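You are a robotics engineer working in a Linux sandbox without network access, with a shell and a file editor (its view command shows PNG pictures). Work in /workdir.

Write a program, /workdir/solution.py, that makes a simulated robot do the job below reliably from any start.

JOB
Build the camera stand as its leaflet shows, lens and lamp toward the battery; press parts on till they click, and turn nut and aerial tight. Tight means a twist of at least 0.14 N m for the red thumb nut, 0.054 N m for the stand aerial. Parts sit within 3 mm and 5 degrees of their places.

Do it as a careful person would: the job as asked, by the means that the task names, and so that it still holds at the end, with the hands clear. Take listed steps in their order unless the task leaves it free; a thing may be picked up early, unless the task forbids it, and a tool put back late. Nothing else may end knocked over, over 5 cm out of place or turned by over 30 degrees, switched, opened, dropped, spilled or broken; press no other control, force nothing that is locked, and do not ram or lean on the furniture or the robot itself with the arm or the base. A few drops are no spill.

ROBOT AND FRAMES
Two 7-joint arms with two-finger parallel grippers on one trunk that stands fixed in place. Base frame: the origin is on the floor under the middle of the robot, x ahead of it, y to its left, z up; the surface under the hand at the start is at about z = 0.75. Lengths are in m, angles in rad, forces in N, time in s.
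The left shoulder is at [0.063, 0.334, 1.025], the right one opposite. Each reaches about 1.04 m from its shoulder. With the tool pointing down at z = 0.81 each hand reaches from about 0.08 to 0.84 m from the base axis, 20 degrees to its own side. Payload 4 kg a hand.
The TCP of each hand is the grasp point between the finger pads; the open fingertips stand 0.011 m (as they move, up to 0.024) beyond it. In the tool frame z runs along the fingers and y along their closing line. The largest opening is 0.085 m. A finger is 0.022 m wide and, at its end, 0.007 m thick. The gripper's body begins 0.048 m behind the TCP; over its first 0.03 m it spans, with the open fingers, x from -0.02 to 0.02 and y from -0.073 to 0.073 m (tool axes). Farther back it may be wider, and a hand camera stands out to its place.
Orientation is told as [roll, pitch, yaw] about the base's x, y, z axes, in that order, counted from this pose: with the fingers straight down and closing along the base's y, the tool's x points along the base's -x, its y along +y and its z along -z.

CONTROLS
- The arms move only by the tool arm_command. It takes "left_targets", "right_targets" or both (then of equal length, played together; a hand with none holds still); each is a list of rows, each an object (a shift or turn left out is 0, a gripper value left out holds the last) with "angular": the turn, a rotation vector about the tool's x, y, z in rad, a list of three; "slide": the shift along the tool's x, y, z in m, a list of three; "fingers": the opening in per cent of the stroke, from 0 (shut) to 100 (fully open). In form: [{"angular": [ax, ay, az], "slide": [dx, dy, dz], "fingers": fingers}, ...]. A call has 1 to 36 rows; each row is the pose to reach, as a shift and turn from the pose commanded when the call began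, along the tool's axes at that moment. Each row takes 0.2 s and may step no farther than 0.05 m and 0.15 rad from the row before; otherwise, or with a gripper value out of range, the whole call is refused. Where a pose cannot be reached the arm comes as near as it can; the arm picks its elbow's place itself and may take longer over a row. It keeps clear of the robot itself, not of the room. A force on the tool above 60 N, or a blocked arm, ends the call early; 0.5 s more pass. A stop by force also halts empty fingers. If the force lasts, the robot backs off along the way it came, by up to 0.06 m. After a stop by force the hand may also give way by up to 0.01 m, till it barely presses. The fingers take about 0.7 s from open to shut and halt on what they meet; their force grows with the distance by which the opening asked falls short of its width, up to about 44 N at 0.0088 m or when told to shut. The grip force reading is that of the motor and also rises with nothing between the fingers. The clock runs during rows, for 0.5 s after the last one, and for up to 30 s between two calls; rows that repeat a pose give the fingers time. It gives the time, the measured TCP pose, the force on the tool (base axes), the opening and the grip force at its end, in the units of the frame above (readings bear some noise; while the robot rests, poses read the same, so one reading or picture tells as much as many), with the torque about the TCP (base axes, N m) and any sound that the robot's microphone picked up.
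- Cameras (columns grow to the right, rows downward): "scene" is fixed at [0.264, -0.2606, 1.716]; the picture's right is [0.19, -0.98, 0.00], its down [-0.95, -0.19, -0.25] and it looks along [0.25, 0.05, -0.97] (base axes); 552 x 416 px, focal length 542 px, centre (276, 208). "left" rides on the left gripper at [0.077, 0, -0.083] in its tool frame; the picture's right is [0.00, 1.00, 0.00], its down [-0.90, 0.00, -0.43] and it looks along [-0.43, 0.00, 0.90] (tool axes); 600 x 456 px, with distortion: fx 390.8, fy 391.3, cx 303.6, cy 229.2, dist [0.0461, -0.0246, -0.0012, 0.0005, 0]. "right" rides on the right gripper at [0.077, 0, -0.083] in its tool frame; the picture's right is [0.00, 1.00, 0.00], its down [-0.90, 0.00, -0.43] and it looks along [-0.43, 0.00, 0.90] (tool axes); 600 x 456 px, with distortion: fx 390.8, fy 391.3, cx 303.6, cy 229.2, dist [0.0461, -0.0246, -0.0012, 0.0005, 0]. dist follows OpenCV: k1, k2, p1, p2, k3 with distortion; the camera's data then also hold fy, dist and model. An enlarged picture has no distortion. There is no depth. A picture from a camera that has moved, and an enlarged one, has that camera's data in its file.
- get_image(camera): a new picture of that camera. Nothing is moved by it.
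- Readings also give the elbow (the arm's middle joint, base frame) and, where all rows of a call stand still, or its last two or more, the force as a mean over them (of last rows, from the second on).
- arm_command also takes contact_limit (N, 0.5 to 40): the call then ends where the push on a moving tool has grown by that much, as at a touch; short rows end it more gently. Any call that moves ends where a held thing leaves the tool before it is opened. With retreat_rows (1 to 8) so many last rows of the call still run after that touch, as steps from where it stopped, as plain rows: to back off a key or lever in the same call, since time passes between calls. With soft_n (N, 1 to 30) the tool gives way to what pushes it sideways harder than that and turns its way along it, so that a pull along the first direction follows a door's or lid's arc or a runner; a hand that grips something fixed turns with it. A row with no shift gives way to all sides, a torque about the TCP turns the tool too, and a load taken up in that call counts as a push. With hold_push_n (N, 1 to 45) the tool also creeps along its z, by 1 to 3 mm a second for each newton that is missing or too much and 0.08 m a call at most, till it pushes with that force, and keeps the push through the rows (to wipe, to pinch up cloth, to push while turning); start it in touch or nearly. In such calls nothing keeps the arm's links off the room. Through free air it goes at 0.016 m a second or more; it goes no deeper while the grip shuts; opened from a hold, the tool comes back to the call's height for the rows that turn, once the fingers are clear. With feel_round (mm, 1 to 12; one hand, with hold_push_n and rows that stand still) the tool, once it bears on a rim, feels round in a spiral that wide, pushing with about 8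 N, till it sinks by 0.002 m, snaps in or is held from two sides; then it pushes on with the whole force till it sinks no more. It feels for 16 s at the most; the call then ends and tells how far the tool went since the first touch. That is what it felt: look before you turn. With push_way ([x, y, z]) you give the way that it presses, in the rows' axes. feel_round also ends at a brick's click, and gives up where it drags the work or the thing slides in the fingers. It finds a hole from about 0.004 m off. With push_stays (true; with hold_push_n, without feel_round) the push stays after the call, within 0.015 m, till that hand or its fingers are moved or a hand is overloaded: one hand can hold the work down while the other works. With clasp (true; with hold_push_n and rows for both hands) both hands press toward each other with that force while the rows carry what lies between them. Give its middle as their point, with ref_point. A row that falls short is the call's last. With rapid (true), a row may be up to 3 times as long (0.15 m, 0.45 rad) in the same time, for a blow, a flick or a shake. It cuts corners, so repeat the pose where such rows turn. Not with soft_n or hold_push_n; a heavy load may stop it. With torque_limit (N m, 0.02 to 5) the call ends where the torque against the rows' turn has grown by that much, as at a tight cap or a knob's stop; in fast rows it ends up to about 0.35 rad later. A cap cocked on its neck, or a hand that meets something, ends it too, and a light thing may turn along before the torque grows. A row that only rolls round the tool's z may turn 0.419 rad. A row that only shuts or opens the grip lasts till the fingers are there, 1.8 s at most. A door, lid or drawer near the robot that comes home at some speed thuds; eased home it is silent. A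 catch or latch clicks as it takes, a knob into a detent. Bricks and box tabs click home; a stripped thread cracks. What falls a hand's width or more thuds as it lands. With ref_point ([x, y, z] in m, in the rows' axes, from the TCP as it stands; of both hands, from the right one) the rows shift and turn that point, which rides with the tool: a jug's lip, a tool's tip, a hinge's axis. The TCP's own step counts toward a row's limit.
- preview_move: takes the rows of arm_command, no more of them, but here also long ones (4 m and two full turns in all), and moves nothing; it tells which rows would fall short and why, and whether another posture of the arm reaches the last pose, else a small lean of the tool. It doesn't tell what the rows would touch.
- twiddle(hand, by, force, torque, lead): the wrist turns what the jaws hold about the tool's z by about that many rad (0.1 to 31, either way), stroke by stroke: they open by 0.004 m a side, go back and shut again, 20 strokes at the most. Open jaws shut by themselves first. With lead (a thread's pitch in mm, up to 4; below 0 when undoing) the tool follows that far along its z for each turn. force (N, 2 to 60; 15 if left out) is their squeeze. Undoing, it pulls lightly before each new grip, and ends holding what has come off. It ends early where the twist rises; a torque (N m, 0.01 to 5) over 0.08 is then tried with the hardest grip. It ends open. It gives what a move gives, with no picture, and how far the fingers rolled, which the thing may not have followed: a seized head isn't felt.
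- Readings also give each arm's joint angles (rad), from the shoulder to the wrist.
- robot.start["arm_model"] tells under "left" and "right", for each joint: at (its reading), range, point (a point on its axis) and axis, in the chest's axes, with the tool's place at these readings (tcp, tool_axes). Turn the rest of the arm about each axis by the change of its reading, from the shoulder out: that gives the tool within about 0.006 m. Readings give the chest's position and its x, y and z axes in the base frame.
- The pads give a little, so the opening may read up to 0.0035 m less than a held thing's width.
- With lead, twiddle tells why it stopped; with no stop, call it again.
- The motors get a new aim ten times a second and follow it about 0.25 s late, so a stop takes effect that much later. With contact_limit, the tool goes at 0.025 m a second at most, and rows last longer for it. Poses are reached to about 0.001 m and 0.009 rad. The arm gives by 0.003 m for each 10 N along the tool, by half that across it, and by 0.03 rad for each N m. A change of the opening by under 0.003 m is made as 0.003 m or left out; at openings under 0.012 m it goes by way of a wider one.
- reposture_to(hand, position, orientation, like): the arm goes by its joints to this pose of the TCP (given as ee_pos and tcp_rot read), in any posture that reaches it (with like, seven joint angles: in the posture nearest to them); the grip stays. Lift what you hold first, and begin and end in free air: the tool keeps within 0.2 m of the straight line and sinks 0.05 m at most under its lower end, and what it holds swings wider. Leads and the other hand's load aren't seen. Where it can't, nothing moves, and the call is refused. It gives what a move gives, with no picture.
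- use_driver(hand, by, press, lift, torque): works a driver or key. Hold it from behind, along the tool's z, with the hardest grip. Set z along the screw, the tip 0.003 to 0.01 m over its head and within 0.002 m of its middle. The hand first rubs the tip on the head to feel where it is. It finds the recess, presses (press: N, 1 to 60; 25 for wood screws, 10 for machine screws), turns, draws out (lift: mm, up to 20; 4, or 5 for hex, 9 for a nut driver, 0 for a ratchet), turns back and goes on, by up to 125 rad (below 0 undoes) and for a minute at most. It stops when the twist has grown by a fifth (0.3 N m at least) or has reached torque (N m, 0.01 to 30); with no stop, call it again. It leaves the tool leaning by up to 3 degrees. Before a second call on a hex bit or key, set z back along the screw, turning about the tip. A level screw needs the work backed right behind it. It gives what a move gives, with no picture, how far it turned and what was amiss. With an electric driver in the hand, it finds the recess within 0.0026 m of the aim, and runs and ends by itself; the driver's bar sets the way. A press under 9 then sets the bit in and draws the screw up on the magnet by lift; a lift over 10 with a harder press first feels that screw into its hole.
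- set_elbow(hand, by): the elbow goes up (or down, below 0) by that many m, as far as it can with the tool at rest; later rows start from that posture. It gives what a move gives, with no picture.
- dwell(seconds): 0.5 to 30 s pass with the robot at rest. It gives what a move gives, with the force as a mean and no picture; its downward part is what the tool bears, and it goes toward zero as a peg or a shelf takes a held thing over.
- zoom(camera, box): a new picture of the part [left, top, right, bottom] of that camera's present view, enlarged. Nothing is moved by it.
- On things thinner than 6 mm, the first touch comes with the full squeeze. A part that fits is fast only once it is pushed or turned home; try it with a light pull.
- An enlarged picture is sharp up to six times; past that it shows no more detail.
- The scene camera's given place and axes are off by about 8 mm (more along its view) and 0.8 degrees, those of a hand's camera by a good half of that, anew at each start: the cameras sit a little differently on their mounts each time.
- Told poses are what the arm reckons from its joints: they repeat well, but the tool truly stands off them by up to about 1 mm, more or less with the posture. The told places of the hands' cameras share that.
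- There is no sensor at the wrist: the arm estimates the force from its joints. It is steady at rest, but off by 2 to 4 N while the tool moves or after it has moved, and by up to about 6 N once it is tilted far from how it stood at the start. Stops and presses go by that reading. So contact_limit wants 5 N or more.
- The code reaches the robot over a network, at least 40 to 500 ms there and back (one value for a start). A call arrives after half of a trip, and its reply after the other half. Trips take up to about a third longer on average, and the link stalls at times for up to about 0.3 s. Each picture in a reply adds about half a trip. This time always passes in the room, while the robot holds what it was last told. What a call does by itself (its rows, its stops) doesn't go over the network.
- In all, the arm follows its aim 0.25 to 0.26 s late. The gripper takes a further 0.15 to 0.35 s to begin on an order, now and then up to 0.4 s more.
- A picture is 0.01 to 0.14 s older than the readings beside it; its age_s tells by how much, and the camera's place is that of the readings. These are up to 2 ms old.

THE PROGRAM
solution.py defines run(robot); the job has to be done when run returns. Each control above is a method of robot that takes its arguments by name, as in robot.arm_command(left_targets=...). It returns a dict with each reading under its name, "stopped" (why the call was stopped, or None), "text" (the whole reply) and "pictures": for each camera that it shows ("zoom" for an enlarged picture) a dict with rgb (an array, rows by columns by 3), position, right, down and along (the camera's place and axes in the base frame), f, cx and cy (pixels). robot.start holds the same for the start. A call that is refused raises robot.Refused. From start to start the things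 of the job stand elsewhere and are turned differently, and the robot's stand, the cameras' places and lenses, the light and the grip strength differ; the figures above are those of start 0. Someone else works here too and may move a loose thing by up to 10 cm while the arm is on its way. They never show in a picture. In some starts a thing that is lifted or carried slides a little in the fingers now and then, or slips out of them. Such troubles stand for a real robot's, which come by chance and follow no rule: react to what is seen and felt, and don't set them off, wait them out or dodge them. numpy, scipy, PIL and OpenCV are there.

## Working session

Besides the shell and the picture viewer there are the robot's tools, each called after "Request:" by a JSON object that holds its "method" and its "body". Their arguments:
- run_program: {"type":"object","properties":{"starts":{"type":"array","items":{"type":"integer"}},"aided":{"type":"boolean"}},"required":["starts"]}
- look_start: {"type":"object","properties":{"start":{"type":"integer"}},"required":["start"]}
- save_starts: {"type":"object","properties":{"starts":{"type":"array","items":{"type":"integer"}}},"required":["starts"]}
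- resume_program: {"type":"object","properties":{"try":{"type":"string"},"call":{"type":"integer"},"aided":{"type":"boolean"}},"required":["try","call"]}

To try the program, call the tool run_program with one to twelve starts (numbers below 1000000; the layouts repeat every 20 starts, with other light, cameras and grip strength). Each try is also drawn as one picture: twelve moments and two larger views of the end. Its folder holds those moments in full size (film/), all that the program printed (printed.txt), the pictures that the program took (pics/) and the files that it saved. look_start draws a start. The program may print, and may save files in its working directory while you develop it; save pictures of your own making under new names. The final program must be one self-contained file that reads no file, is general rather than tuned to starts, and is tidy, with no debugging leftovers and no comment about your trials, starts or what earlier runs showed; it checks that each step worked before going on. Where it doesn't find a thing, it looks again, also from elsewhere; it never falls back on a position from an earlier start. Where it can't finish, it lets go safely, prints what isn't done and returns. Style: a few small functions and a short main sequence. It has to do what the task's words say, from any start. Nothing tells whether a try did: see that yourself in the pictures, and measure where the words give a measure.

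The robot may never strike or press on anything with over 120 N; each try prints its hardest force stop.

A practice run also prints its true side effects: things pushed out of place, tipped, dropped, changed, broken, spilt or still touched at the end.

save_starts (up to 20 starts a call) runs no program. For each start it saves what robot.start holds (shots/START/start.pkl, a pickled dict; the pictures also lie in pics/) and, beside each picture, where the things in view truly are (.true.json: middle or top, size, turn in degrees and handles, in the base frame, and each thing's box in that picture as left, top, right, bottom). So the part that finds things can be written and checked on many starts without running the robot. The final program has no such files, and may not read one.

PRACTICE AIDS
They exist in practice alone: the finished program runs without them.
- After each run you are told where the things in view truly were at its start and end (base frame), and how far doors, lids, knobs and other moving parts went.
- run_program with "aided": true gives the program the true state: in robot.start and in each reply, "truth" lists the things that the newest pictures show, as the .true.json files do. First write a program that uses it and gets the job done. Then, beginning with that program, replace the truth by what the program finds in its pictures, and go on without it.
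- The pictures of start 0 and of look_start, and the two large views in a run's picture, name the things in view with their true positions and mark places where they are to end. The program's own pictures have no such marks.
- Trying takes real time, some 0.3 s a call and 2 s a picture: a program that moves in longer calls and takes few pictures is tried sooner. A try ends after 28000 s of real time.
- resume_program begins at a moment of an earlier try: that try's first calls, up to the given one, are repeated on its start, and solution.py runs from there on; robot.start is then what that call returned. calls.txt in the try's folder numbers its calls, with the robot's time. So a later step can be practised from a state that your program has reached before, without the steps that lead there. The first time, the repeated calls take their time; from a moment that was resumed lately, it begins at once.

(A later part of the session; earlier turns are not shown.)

```bash
cd /workdir && cat src/5_arm.py src/6_plan.py
```

```text
# ---------------------------------------------------------------- the arm

def turns_zyz(R):
    return np.arctan2(R[..., 1, 2], R[..., 0, 2]), np.arccos(np.clip(R[..., 2, 2], -1, 1)), \
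        np.arctan2(R[..., 2, 1], -R[..., 2, 0])


def joint_places(start, side):
    return 1000 * (np.array(start["arm_model"][side]["point"]) + start["chest position"])


class Reach:
    """The right arm's inverse kinematics, for a row of elbow places."""

    SWIVELS = np.radians(np.arange(-60, 61, 15))

    def __init__(self, start):
        model, joints = start["arm_model"]["right"], joint_places(start, "right")
        self.shoulder, self.limits = joints[1], np.array(model["range"])
        self.upper, self.fore = np.linalg.norm(joints[3] - joints[1]), np.linalg.norm(joints[5] - joints[3])
        self.hand = 1000 * np.linalg.norm(np.array(model["tcp"]) - model["point"][5])
        self.straight, self.wall = np.array(model["tool_axes"]).T, -600.0
        for axis, angle in list(zip(model["axis"], model["at"]))[::-1]:
            self.straight = pose(turn=-angle * np.array(axis))[:3, :3] @ self.straight

    def postures(self, tools):
        """Joint angles (poses x swivels x 7) and how much room each posture leaves (rad, below 0 if out of reach)."""
        line = tools[:, :3, 3] - self.hand * tools[:, :3, 2] - self.shoulder
        span, line = np.linalg.norm(line, axis=1)[:, None], unit(line)[:, None]
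        bend = np.arccos(np.clip((span ** 2 - self.upper ** 2 - self.fore ** 2) / (2 * self.upper * self.fore), -1, 1))
        rise = np.arctan2(self.fore * np.sin(bend), self.upper + self.fore * np.cos(bend))[..., None]
        up = unit([0, 0, 1] - line * line[..., 2:])
        out = np.cos(self.SWIVELS)[:, None] * up + np.sin(self.SWIVELS)[:, None] * np.cross(line, up)
        upper = np.cos(rise) * line + np.sin(rise) * out
        hinge = np.cross(out, line)
        fore = unit(span[..., None] * line - self.upper * upper)
        q1, q2, q3 = turns_zyz(np.stack([np.cross(hinge, upper), hinge, upper], -1))
        q5, q6, q7 = turns_zyz(np.stack([np.cross(hinge, fore), hinge, fore], -2)
                               @ (tools[:, None, :3, :3] @ self.straight.T))
        back = np.abs(q3) > 2
        q1, q2, q3 = np.where(back, wrap(q1 + np.pi), q1), np.where(back, -q2, q2), np.where(back, wrap(q3 + np.pi), q3)
        angles = np.stack([q1, q2, -q3, bend + 0 * q1, -q5, q6, -q7], -1)
        room = np.minimum(angles - self.limits[:, 0], self.limits[:, 1] - angles).min(-1)
        aside = self.shoulder[1] + np.minimum(span * line[..., 1], self.upper * upper[..., 1] - 30) - self.wall
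        room = np.minimum.reduce([room, q6 - 0.1, bend - 0.2 + 0 * q1, 2.2 - np.abs(q5), (aside - 55) / 150])
        return angles, np.minimum(room, 0.5) - 0.25 * self.SWIVELS ** 2

    def room(self, *stages):
        """The room left along each of several moves; every stage is a stack with one pose per move."""
        angles, rooms = zip(*[self.postures(np.array(stage)) for stage in stages])
        rolls = np.array(angles)[..., 6]
        return np.where(np.ptp(rolls, axis=0) < 2, np.min(rooms, axis=0), -1).max(1)

    def drawn_in(self, T):
        """The pose, drawn toward the shoulder if the arm would have to stretch out for it."""
        line = T[:3, 3] - self.hand * T[:3, 2] - self.shoulder
        most = np.sqrt(max((self.upper + self.fore - 12) ** 2 - line[2] ** 2, 0))
        return at(*unit(line[:2]) * min(0, most - np.linalg.norm(line[:2]))) @ T

    def posture(self, *tools):
        """The best joint angles for the first pose, given that the others are to follow."""
        angles, rooms = self.postures(np.array(tools))
        return angles[0, rooms.min(0).argmax()]


def glide(A, B, spin=None, stride=45.0, twist=0.14):
    """Poses along the straight way from A to B, turning by `spin` (rad) about the upright."""
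    spin = wrap(heading(B) - heading(A)) if spin is None else spin
    rest = turn_of(inv(A) @ pose(turn=(0, 0, -spin)) @ B)
    shift = B[:3, 3] - A[:3, 3]
    count = int(max(np.linalg.norm(shift) / stride, (abs(spin) + np.linalg.norm(rest)) / twist)) + 1
    path = []
    for share in np.arange(1, count + 1) / count:
        T = pose(turn=(0, 0, share * spin)) @ A @ pose(turn=share * rest)
        T[:3, 3] = A[:3, 3] + share * shift
        path.append(T)
    return path


def upright(T):
    """The tool pose T with the fingers turned straight down."""
    return pose(T[:3, 3], (0, 0, heading(T))) @ DOWN


class Trouble(Exception):
    """Something is not as it should be."""


class Arm:
    """One arm with its gripper and camera."""

    def __init__(self, robot, side):
        self.robot, self.side, self.reply, self.clicked = robot, side, robot.start, False
        self.lens, self.shoulder = robot.start["pictures"][side], joint_places(robot.start, side)[1]

    def reading(self, name):
        return np.array(self.reply[f"{self.side}_{name}"])

    @property
    def tool(self):
        turn = Rotation.from_euler("xyz", self.reading("tcp_rot")).as_rotvec()
        return pose(1000 * self.reading("ee_pos"), turn) @ DOWN

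    @property
    def opening(self):
        return 1000 * float(self.reading("gripper_width"))

    def call(self, control, **arguments):
        try:
            self.reply = getattr(self.robot, control)(**arguments)
        except self.robot.Refused as refusal:
            raise Trouble(f"{control} was refused ({refusal})") from None
        self.clicked |= "snap" in str(self.reply.get("heard"))
        return self.reply["stopped"]

    def rows(self, rows, **options):
        return self.call("arm_command", **{f"{self.side}_targets": rows}, **options)

    def follow(self, path, **options):
        """Runs through the poses; gives the reason if it was stopped on the way."""
        for first in range(0, len(path), 18):
            steps = inv(self.tool) @ np.array(glide(self.tool, path[first]) + path[first + 1:first + 18])
            stopped = self.rows([{"slide": (step[:3, 3] / 1000).tolist(), "angular": turn_of(step).tolist()}
                                 for step in steps], **options)
            if stopped:
                return stopped
        return None

    def move(self, *path):
        """Goes through the poses in free air."""
        stopped = self.follow([T for A, B in zip([self.tool, *path], path) for T in glide(A, B)] + [path[-1]])
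        if stopped:
            raise Trouble(f"the arm was stopped ({stopped})")

    def trim(self, T):
        """Takes out what is left of the offset from T, down to the arm's own step."""
        for _ in range(3):
            if np.abs(self.tool[:3, 3] - T[:3, 3]).max() > 0.6 or gap(self.tool, T)[1] > 0.55:
                self.move(T)

    def feel(self, T, stride=2.0, limit=7):
        """Goes slowly toward T, but only until it touches something."""
        return self.follow(glide(self.tool, T, stride=stride) + [T], contact_limit=limit)

    def push(self, force, lean=0.22, **options):
        """Pushes straight down. The aim leans toward the shoulder, since the arm gives outward under the load."""
        way = unit(np.r_[lean * unit(self.shoulder[:2] - self.tool[:2, 3]), -1])
        self.rows([{}] * 8, hold_push_n=force, push_way=(way @ self.tool[:3, :3]).tolist(), **options)

    def twiddle(self, by, lead, torque):
        """Turns what the fingers hold along its thread; gives the angle turned and the reason if it was stopped."""
        stopped = self.call("twiddle", hand=self.side, by=by, lead=lead if by > 0 else -lead, torque=torque)
        return abs(self.reply["fingers rolled"]), stopped

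    def rise(self, height):
        self.move(at(z=height) @ self.tool)

    def reposture(self, T, angles):
        orientation = Rotation.from_matrix((T @ DOWN)[:3, :3]).as_euler("xyz")
        self.call("reposture_to", hand=self.side, position=(T[:3, 3] / 1000).tolist(),
                  orientation=orientation.tolist(), like=angles.tolist())

    def open(self, opening):
        self.rows([{"fingers": float(np.clip(opening / 0.85, 0, 100))}])

    def picture(self):
        return View(self.robot.get_image(camera=self.side)["pictures"][self.side], self.opening)

    def close_up(self, points, margin=10.0):
        """An enlarged picture of the points with a margin (mm) round them."""
        seen = apply(inv(self.tool @ MOUNT @ View.correction), points)
        depth = np.maximum(seen[:, 2:], 30)
        pixels = [self.lens["cx"], self.lens["cy"]] + self.lens["f"] * seen[:, :2] / depth
        size = np.array(self.lens["rgb"].shape[1::-1])
        border = margin * self.lens["f"] / depth.mean()
        low = np.clip(pixels.min(0) - border, 0, size - 80)
        high = np.clip(pixels.max(0) + border, low + 80, size)
        reply = self.robot.zoom(camera=self.side, box=[int(value) for value in (*low, *high)])
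        return View(reply["pictures"]["zoom"], self.opening)


# ---------------------------------------------------------------- planning

@functools.lru_cache
def hand_points(opening):
    """Points all over the hand (tool frame), and which of them belong to the pads."""
    groups = []
    for width, depth, z0, z1, x, y in hand_boxes(opening):
        step = 7 if depth < 10 else 14
        axes = [np.linspace(low, high, int((high - low) / step) + 2) for low, high in
                ((x - width / 2, x + width / 2), (y - depth / 2, y + depth / 2), (z0, z1))]
        grid = np.stack(np.meshgrid(*axes, indexing="ij"), -1)
        skin = np.ones(grid.shape[:3], bool)
        skin[1:-1, 1:-1, 1:-1] = False
        groups.append(np.c_[grid[skin], np.full(skin.sum(), depth < 10)])
    points = np.vstack(groups)
    return points[:, :3], points[:, 3] > 0


class Ground:
    """A map of how high things stand on the table, grown by several margins, and the wall beside it."""

    MARGINS, PRICES = (0, 2.5, 5, 10, 20), np.array([100, 3, 1.5, 1, 0.5])

    def __init__(self, clutter, wall, things):
        heights, self.wall = clutter.copy(), wall
        for name, T in things:
            for solid in SHAPES[name].solids:
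                points = apply(T, solid.corners)
                heights = np.maximum(heights, footprint(points) * np.float32(points[:, 2].max() - TABLE))
        self.levels = np.array([cv2.dilate(heights + margin * (heights > 0), disc(margin)) for margin in self.MARGINS])

    def under(self, points):
        """How far each point lies under the map, for each margin."""
        row, column = cells(points)
        return self.levels[:, row, column] + np.float32(TABLE - points[..., 2])

    def price(self, poses, points):
        """What it costs to have the points at each of the poses: 0 with room to spare, 100 or more on a clash."""
        points = apply(np.array(poses), points)
        aside = points[..., 1].min(-1) - self.wall
        return self.PRICES @ (self.under(points).max(-1) > 0.5) + 100 * (aside < 5) + 3 * (aside < 30)

    def hand_price(self, tools, opening):
        points, pads = hand_points(opening)
        low = apply(np.array(tools), points[~pads])[..., 2].min(-1) < TABLE + 5
        return np.maximum(self.price(tools, points[~pads]), 0.6 * self.price(tools, points[pads])) + 100 * low

    def inward(self, T):
        """The pose, moved as far from the wall as an upright hand needs to turn."""
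        return at(y=max(0, self.wall + 125 - T[1, 3])) @ T

    def spots(self, near, count=6):
        """Free places on the table where a part can be put down, the roomiest and nearest first."""
        spots = np.array([at(x, y, TABLE) for x in range(340, 660, 20) for y in range(-560, -60, 20)])
        places, found = spots[:, :2, 3], []
        prices = np.linalg.norm(places - near[:2], axis=1) / 200 + np.linalg.norm(places - [500, -300], axis=1) / 200
        for diameter in (40, 80, 130, 190):
            prices += self.price(spots, np.c_[ring(diameter, 40), np.full(40, diameter / 8)]) * 2 / diameter
        for _ in range(count):
            found.append(spots[prices.argmin()])
            prices[np.linalg.norm(places - found[-1][:2, 3], axis=1) < 70] = np.inf
        return found


# At which turns of the hand (degrees) each part may be gripped, how high above its underside the fingertips are
# in a grip from above, and at what height a slanting or sideways grip aims.
ROUND, SQUARE = range(0, 360, 30), (0, 90, 180, 270)
GRIPS = {
    "battery": (SQUARE, 24, 24), "aerial": (ROUND, 26, 30), "column": (SQUARE, 56, 58), "bridge": (SQUARE, 2.5, 5),
    "nut": (ROUND, 3.5, 8), "camera": (SQUARE, 22, 26), "lamp": (SQUARE, 24, 28), "filter": (SQUARE, 44.5, 46),
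    "microphone": (SQUARE, 42, 44),
}
LEANS = (0, 35, -35, 55, -55, 90, -90, 125, -125, 145, -145, 180)
# At these leans the hand camera would see nothing of a held part but its top.
END_ON = {"microphone": (35, 55)}

# The leaflet's steps in their order. Each part goes on a parent, at a pose in that one's frame, in one of some
# turns, and is held at one of some turns of the hand. It meets its seat `entry` mm above that pose, and slides on
# freely until `touch` mm are left.
Seat = collections.namedtuple("Seat", "parent pose turns holds entry touch")
SEATS = {
    "battery": Seat("foot", at(0, -36, 20), (0,), SQUARE, 16, 3),
    "aerial": Seat("foot", at(58, -36, 20), ROUND, ROUND, 7.6, 3.2),
    "column": Seat("foot", at(0, 20, 20), (0,), SQUARE, 20, 1),
    "bridge": Seat("column", at(z=85), (0,), SQUARE, 24, 0),
    "nut": Seat("column", at(z=95), ROUND, ROUND, 14, 7.3),
    "camera": Seat("bridge", at(-58, 0, 10), (0,), (90, 270), 8.7, 2),
    "lamp": Seat("bridge", at(58, 0, 10), (0,), (90, 270), 15, 2),
    "filter": Seat("lamp", at(0, -14.6, 11.6), (0,), SQUARE, 40, 0),
    "microphone": Seat("camera", at(0, 0, 34), ROUND, SQUARE, 14, 1),
}
ORDER, BUILT = list(SEATS), {"foot": HERE}
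for _name, _seat in SEATS.items():
    BUILT[_name] = BUILT[_seat.parent] @ _seat.pose
# The nut may leave the bridge some play. It then tips over the column's edge while the camera is alone on it.
TIPPED = at(-12, 20, 105) @ ry(-5.3) @ at(12, -20, -105)
# For a thread: its pitch (mm), the twist to ask for (N m) and the least turn (rad) in which it can run home.
THREADS = {"aerial": (0.75, 0.11, 12), "nut": (1.0, 0.35, 28)}
# For a part that clicks: the hardest push (N) to give it while it is still gripped.
CLICKS = {"battery": 34, "column": 34, "camera": 0, "lamp": 0, "microphone": 0}

BACK_OFF, REGRIP, IMPOSSIBLE = at(z=-65), 6, 50
Grip = collections.namedtuple("Grip", "pose width opening price mounts")
Move = collections.namedtuple("Move", "price grip target final")


def suits(tools):
    """Whether the fingers close on a level line and the hand leans no more than the table allows."""
    slant = np.degrees(np.arctan2(tools[..., 2, 0], -tools[..., 2, 2]))
    return (np.abs(tools[..., 2, 1]) < 0.15) & (slant > -43) & (slant < 58)


def aims(name):
    """Places for the fingertips in a part's frame, each with a price and whether the part can be mounted from it."""
    turns, upright, sideways = GRIPS[name]
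    for turn, lean in itertools.product(turns, [lean for lean in LEANS if lean not in END_ON.get(name, ())]):
        aim = at(z=sideways if lean else upright) @ rz(turn) @ ry(lean) @ DOWN
        yield aim @ at(z=10 if lean else 0), 0, turn in SEATS[name].holds
    for rest, turn in itertools.product(rests(name), SQUARE):
        length, width, height = np.ptp(corners(name, rz(-turn) @ rest), axis=0)
        skewed = [(0, -12), (0, 12)] if width > 2 * length else []
        for share, skew in [(-0.36, 0), (-0.2, 0), (0, 0), (0.2, 0), (0.36, 0)] + skewed:
            aim = inv(rest) @ rz(turn + skew) @ at(share * min(length, 100), 0, max(height - 28, 0)) @ DOWN
            yield aim, 6 + 10 * abs(share) + abs(skew) / 3, False


def grips(name):
    """The ways to hold a part, each with the tool's pose in the part's frame. None has the pads on a step."""
    for aim, price, mounts in aims(name):
        x, y, z = apply(inv(aim), SHAPES[name].samples[:, :3]).T
        held, near = [y[(np.abs(x) < 11 + margin) & (z < margin)] for margin in (-2.5, 3)]
        if not len(held) or np.ptp(near) > min(np.ptp(held) + 2, 65):
            continue
        tips, width = aim @ at(y=(near.min() + near.max()) / 2), np.ptp(near)
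        lacks = [(1.5 + 11 * abs(T[2, 0]) - T[2, 3]) / -T[2, 2] for T in np.array(rests(name) + [HERE]) @ tips
                 if suits(T)]
        for spare, risk in ((18, 0), (7, 5)) if lacks else ():
            yield Grip(tips @ at(z=-max(0, *lacks) - fingertip(width)), width, round(width) + spare,
                       price + risk, mounts)


def reach_price(reach, *stages):
    room = reach.room(*stages)
    return np.where(room < 0.03, 100, 0) + 16 * (0.5 - room) ** 2


def grip_prices(ground, reach, places, grip):
    """What it costs to have the open hand round a part at each of its places, and to come and go there."""
    tools, prices = np.array(places) @ grip.pose, np.full(len(places), np.inf)
    fitting = suits(tools)
    if fitting.any():
        tools = tools[fitting]
        prices[fitting] = reach_price(reach, tools, tools @ BACK_OFF, at(z=90) @ tools) + np.max(
            [ground.hand_price(tools @ at(z=-back), grip.opening) for back in (0, 30, 65)], axis=0)
    return np.where(prices < IMPOSSIBLE, prices + grip.price / 2, np.inf)


def mount_prices(ground, reach, name, seats, grip):
    """What it costs to mount a part from this grip in each of its seats. A thread needs room to turn."""
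    upright, possible = grip.pose[2, 2] < -0.97, grip.mounts
    if name in THREADS and possible:
        sweep = [seats[0] @ rz(turn) @ grip.pose for turn in range(0, 180, 10)]
        possible = upright and ground.hand_price(sweep, round(grip.width) + 8).max() < IMPOSSIBLE
    return grip_prices(ground, reach, seats, grip) + 15 * (not upright) if possible else np.full(len(seats), np.inf)


def stopovers(ground, name, near):
    """Poses in which a part can be left on the table between two grips."""
    extents = [np.ptp(corners(name, rest), axis=0) for rest in rests(name)]
    steady = [rest for rest, size in zip(rests(name), extents) if min(size[:2]) > 0.15 * size[2]]
    poses = np.array([spot @ rz(yaw) @ rest for spot in ground.spots(near) for yaw in ROUND for rest in steady])
    return poses[ground.price(at(z=1) @ poses, SHAPES[name].samples[::4, :3]) < 3]


def takings(ground, reach, name, source, mounted=False):
    """The grips by which a part can be taken where it is, and their prices."""
    priced = [(grip, (mount_prices(ground, reach, name, [source], grip) if mounted else
                      grip_prices(ground, reach, [source], grip))[0]) for grip in grips(name)]
    return [(grip, price) for grip, price in priced if price < np.inf]


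def cheapest(starts, prices, targets, finals=0):
    """The cheapest move from one of the priced grips to one of the targets, or None."""
    moves = [Move(price + extra, grip, target, number < finals) for (grip, price), row in zip(starts, prices)
             for number, (target, extra) in enumerate(zip(targets, row)) if extra < np.inf]
    return min(moves, key=lambda move: move.price, default=None)


def move_aside(ground, reach, name, source, starts):
    """The cheapest move of a part to a free place."""
    stops = stopovers(ground, name, middle(name, source))
    return cheapest(starts, [grip_prices(ground, reach, stops, grip) for grip, _ in starts], stops)


def move_on(ground, reach, name, source, starts, seats):
    """The first of the cheapest row of moves that brings a part into one of its seats."""
    direct = cheapest(starts, [mount_prices(ground, reach, name, seats, grip) for grip, _ in starts], seats, len(seats))
    if not starts or (direct and direct.price < 2 * REGRIP):
        return direct
    ways = [grip for grip, _ in starts] + [grip for grip in grips(name) if grip.price == 0]
    stops = stopovers(ground, name, middle(name, source))
    prices = mounting = np.array([mount_prices(ground, reach, name, seats, grip) for grip in ways])
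    stopping = np.array([grip_prices(ground, reach, stops, grip) for grip in ways])
    for _ in range(4):
        onward = (stopping + prices.min(1)[:, None])[len(starts):].min(0)
        prices = np.c_[mounting, stopping + REGRIP + onward]
    return cheapest(starts, prices, [*seats, *stops], len(seats))
```

```bash
cd /workdir && cat src/7_bench.py
```

```text
# ---------------------------------------------------------------- the workplace

OVERVIEW = at(400, -380, 1080) @ rz(25) @ DOWN
STATIONS = [at(x, y, 1080 - 1.5 * lean) @ rz(yaw) @ ry(lean) @ DOWN for x, y, yaw, lean in (
    (340, -470, 0, 0), (540, -470, 10, 0), (540, -470, 90, 0), (670, -440, 175, 20), (670, -160, 195, 20),
    (500, -100, 270, 0), (450, -330, 190, 0), (520, -200, 90, 0), (380, -150, 50, 0), (480, -270, 25, 0))]
TOWARD_ROBOT = rz(-88)
# The share of its contour that has to show for a thing to count as seen, and as sitting in a seat that may be empty.
SEEN, SEATED = 0.45, 0.58


class Bench:
    """What is known about the table and the things on it, and the right arm's ways over them."""

    def __init__(self, robot):
        self.arm, self.reach = Arm(robot, "right"), Reach(robot.start)
        self.clutter, self.beyond, self.things, self.mounted = np.zeros(MAP, np.float32), True, {}, {}
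        self.load = self.grip = self.seated = None
        self.done, self.misses, self.tip = 0, 0, TIPPED
        self.inspected, self.doubtful, self.calibrated = set(), True, False
        self.failed_grips, self.cleared = collections.Counter(), collections.Counter()
        self.random = np.random.default_rng(0)
        self.mount("foot", HERE)

    def mount(self, name, T):
        """Counts a part to the stand from now on, at pose T in the foot's frame; or no longer, if T is None."""
        self.mounted = {part: place for part, place in {**self.mounted, name: T}.items() if place is not None}
        SHAPES["stand"] = Shape(*[piece.moved(place) for part, place in self.mounted.items()
                                  for piece in SHAPES[part].pieces], spacing=2)

    @property
    def lopsided(self):
        return "camera" in self.mounted and "lamp" not in self.mounted

    def frame(self, name):
        """The frame in which a mounted part's pose is kept."""
        return self.things["stand"] @ (self.tip if self.lopsided and name in ("bridge", "camera") else HERE)

    def place(self, name):
        if name == self.load:
            return self.arm.tool @ inv(self.grip.pose)
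        return self.frame(name) @ self.mounted[name] if name in self.mounted else self.things[name]

    def seat(self, name):
        return self.things["stand"] @ self.mounted[SEATS[name].parent] @ SEATS[name].pose

    def layout(self):
        """The poses of everything on the table, the stand's parts one by one."""
        names = [*self.things, *(self.mounted if self.things else ())]
        return {name: self.place(name) for name in names if name != "stand"}

    def ground(self, *without, built=()):
        """The map of the table without some things, and with the seats of the `built` parts already filled."""
        things = [(name, T) for name, T in self.layout().items() if name not in without]
        things += [(name, self.place("foot") @ BUILT[name]) for name in built]
        return Ground(self.clutter, self.reach.wall, things)

    def blockers(self, name, T):
        return blockers(name, T, {**self.layout(), **({self.load: self.place(self.load)} if self.load else {})})

    def load_points(self):
        return apply(inv(self.grip.pose), SHAPES[self.load].samples[::3, :3]) if self.load else np.zeros((0, 3))

    def travel(self, T):
        """Takes the hand and its load to T, over everything on the table and clear of the wall."""
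        arm, ground, start = self.arm, self.ground(), self.arm.tool
        spin = wrap(heading(T) - heading(start))
        spin += 2 * np.pi * round((self.reach.posture(T)[6] - arm.reading("joint angles")[6] - spin) / 2 / np.pi)
        stations, way = [start, *map(ground.inward, (start, upright(start), upright(T), T)), T], [start]
        for A, B, turn in zip(stations, stations[1:], (0, 0, spin, 0, 0)):
            way += glide(A, B, turn, stride=30, twist=0.135) if max(*gap(A, B), abs(turn)) > 1 else []
        points = apply(np.array(way), np.r_[hand_points(round(arm.opening))[0], self.load_points()])
        lifts = np.maximum(ground.under(points)[-1].max(-1) + 20, 0)
        if np.linalg.norm(T[:2, 3] - start[:2, 3]) > 80:
            tops = [corners(name, place)[:, 2].max() for name, place in self.things.items() if name != "stand"]
            lifts = np.maximum(lifts, max(tops, default=TABLE) + 15 - points[..., 2].min(-1))
        heights = ndimage.maximum_filter1d(np.array(way)[:, 2, 3] + lifts, 5)
        way = [self.reach.drawn_in(at(z=height - A[2, 3]) @ A) for A, height in zip(way, heights)]
        arm.move(*way, *glide(way[-1], T, stride=14))
        if gap(arm.tool, T)[0] > 4 or gap(arm.tool, T)[1] > 2:
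            raise Trouble("the arm fell short of its aim")

    def outlook(self, name, T, views):
        """The best pose for a close look at a thing, from another side than in the views taken so far."""
        centre, size = middle(name, T), np.ptp(corners(name, T), axis=0).max()
        tools = np.array([at(*centre) @ rz(yaw) @ at(z=90 + 0.45 * size + extra) @ DOWN @ at(x=30)
                          for extra in (0, 70) for yaw in ROUND])
        sight = np.linspace(MOUNT[:3, 3], (-30, 0, 80 + 0.45 * size), 30)
        ground = self.ground(name)
        prices = ground.hand_price(tools, 85) + ground.price(tools, sight) / 20 + reach_price(self.reach, tools)
        prices += np.repeat([0, 3], len(ROUND)) - 0.3 * tools[:, :3, 0] @ self.arm.tool[:3, 0]
        for view in views:
            prices += 1.5 * (1 + tools[:, :3, 0] @ view.tool[:3, 0]) ** 2
        return tools[prices.argmin()]

    def look_from(self, T):
        """Takes the hand to T, where empty fingers open out of the camera's way."""
        self.travel(T)
        if not self.load and self.arm.opening < 80:
            self.arm.open(85)

    def look_round(self, name, T, views):
        """One more close picture of a thing."""
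        self.look_from(self.outlook(name, T, views))
        return views + [self.arm.close_up(corners(name, T), 15)]

    def match(self, view, name, T):
        """The pose near T in which a picture shows a resting thing, and the share of its contour found there."""
        seen, found = fit([view], SHAPES[name], T, reaches=COARSE, blockers=self.blockers(name, T))
        return seen, found * (gap(seen, T)[0] < 6)

    def glance(self, name, points=None):
        """Looks for a resting thing, or at some points near it, from where the hand is. Notes its pose if it shows."""
        view = self.arm.close_up(corners(name, self.place(name)) if points is None else points)
        if name == "camera" and self.lopsided:
            stand, home = self.things["stand"], self.mounted[name]
            self.tip = max((TIPPED, HERE), key=lambda tip: self.match(view, name, stand @ tip @ home)[1])
        T, found = self.match(view, name, self.place(name))
        if found > SEEN and name == "foot":
            self.things["stand"] = T
        elif found > SEEN and name in self.mounted:
            T, slender = inv(self.frame(name)) @ T, SAME_AFTER.get(name, 360) <= 90
            self.mount(name, pose(T[:3, 3], turn_of(self.mounted[name])) if slender else T)
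        elif found > SEEN:
            self.things[name] = T
        return found > SEEN

    def sight(self, name):
        """Makes sure that a thing is where it was, and gives its exact pose."""
        if name in self.mounted and name != "foot":
            self.glance("foot")
        if not self.glance(name):
            raise Trouble(f"the {name} is not where it was")
        return self.place(name)

    def inspect(self, name):
        """Looks at a loose part from near by, and from more sides until it is clear which way it lies."""
        T, views = self.things[name], []
        for _ in range(3):
            views, options = self.look_round(name, T, views), dict(reaches=COARSE, blockers=self.blockers(name, T))
            T = best_fit(views, SHAPES[name], [at(x, y) @ T for x in (0, -6, 6) for y in (0, -6, 6)], **options)[0]
            fits = [fit(views, SHAPES[name], guess, **options) for guess in alternatives(name, T)]
            T, found = max(fits, key=lambda result: result[1])
            if found < SEEN:
                raise Trouble(f"the {name} is not where it should be")
            if all(alike(name, T, other) or share < found - 0.15 for other, share in fits):
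                break
        self.things[name] = T
        self.inspected.add(name)

    def calibrate(self, views):
        """Finds where the camera truly sits on the hand, by looking at the stand's foot from all round."""
        trials = []
        for _, guess in Survey(views).options("stand", {})[:4]:
            for View.correction in (HERE, at(7), at(-7), at(0, 7), at(0, -7)):
                trials.append((*fit(views, SHAPES["stand"], guess, reaches=(12,) + FROM_AFAR, calibrate=True),
                               View.correction))
        T, found, View.correction = max(trials, key=lambda trial: trial[1], default=(None, 0, HERE))
        if found < SEEN:
            raise Trouble("the stand's foot is not to be seen")
        close = []
        for _ in range(4):
            close = self.look_round("stand", T, close)
        T, found = fit(close + views, SHAPES["stand"], T, calibrate=True)
        if fit(close, SHAPES["stand"], T)[1] < SEEN:
            raise Trouble("the stand's foot is not where it was")
        self.calibrated = True

    def check_seat(self, name, views):
        """Counts a part to the stand if the views show it in its seat, and otherwise not."""
        home = self.mounted.get(name, self.mounted[SEATS[name].parent] @ SEATS[name].pose)
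        self.mount(name, home)
        T = self.place(name)
        seen, found = fit(views, SHAPES[name], T, IN_SEAT, reaches=FROM_AFAR, blockers=self.blockers(name, T))
        self.mount(name, at(z=seen[2, 3] - T[2, 3]) @ home if found > SEATED else None)

    def survey(self):
        """Looks over the whole table and finds everything anew."""
        views = []
        for station in STATIONS:
            self.look_from(at(*self.random.uniform(-12, 12, 2)) @ station)
            views.append(self.arm.picture())
        if not self.calibrated:
            rough = Survey(views)
            self.reach.wall, self.clutter = rough.right_edge(), rough.clutter({})
            self.calibrate(views)
        survey, last = Survey(views, [self.load_points()] if self.load else [], self.beyond), self.things
        stand = survey.find("stand", {}, last.get("stand"))
        if stand is None:
            raise Trouble("the stand is not to be seen")
        self.things = {"stand": stand}
        for name in ORDER[self.done:]:
            if name != self.load and SEATS[name].parent in self.mounted:
                self.check_seat(name, views)
        for name in RESTS:
            T = None if name in ("stand", *self.mounted, self.load) else survey.find(name, self.things, last.get(name))
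            if T is not None:
                self.things[name] = turned_like(name, T, last.get(name, TOWARD_ROBOT))
        self.clutter, self.beyond, self.reach.wall = survey.clutter(self.things), survey.beyond, survey.right_edge()
        self.inspected, self.doubtful = set(), False
```

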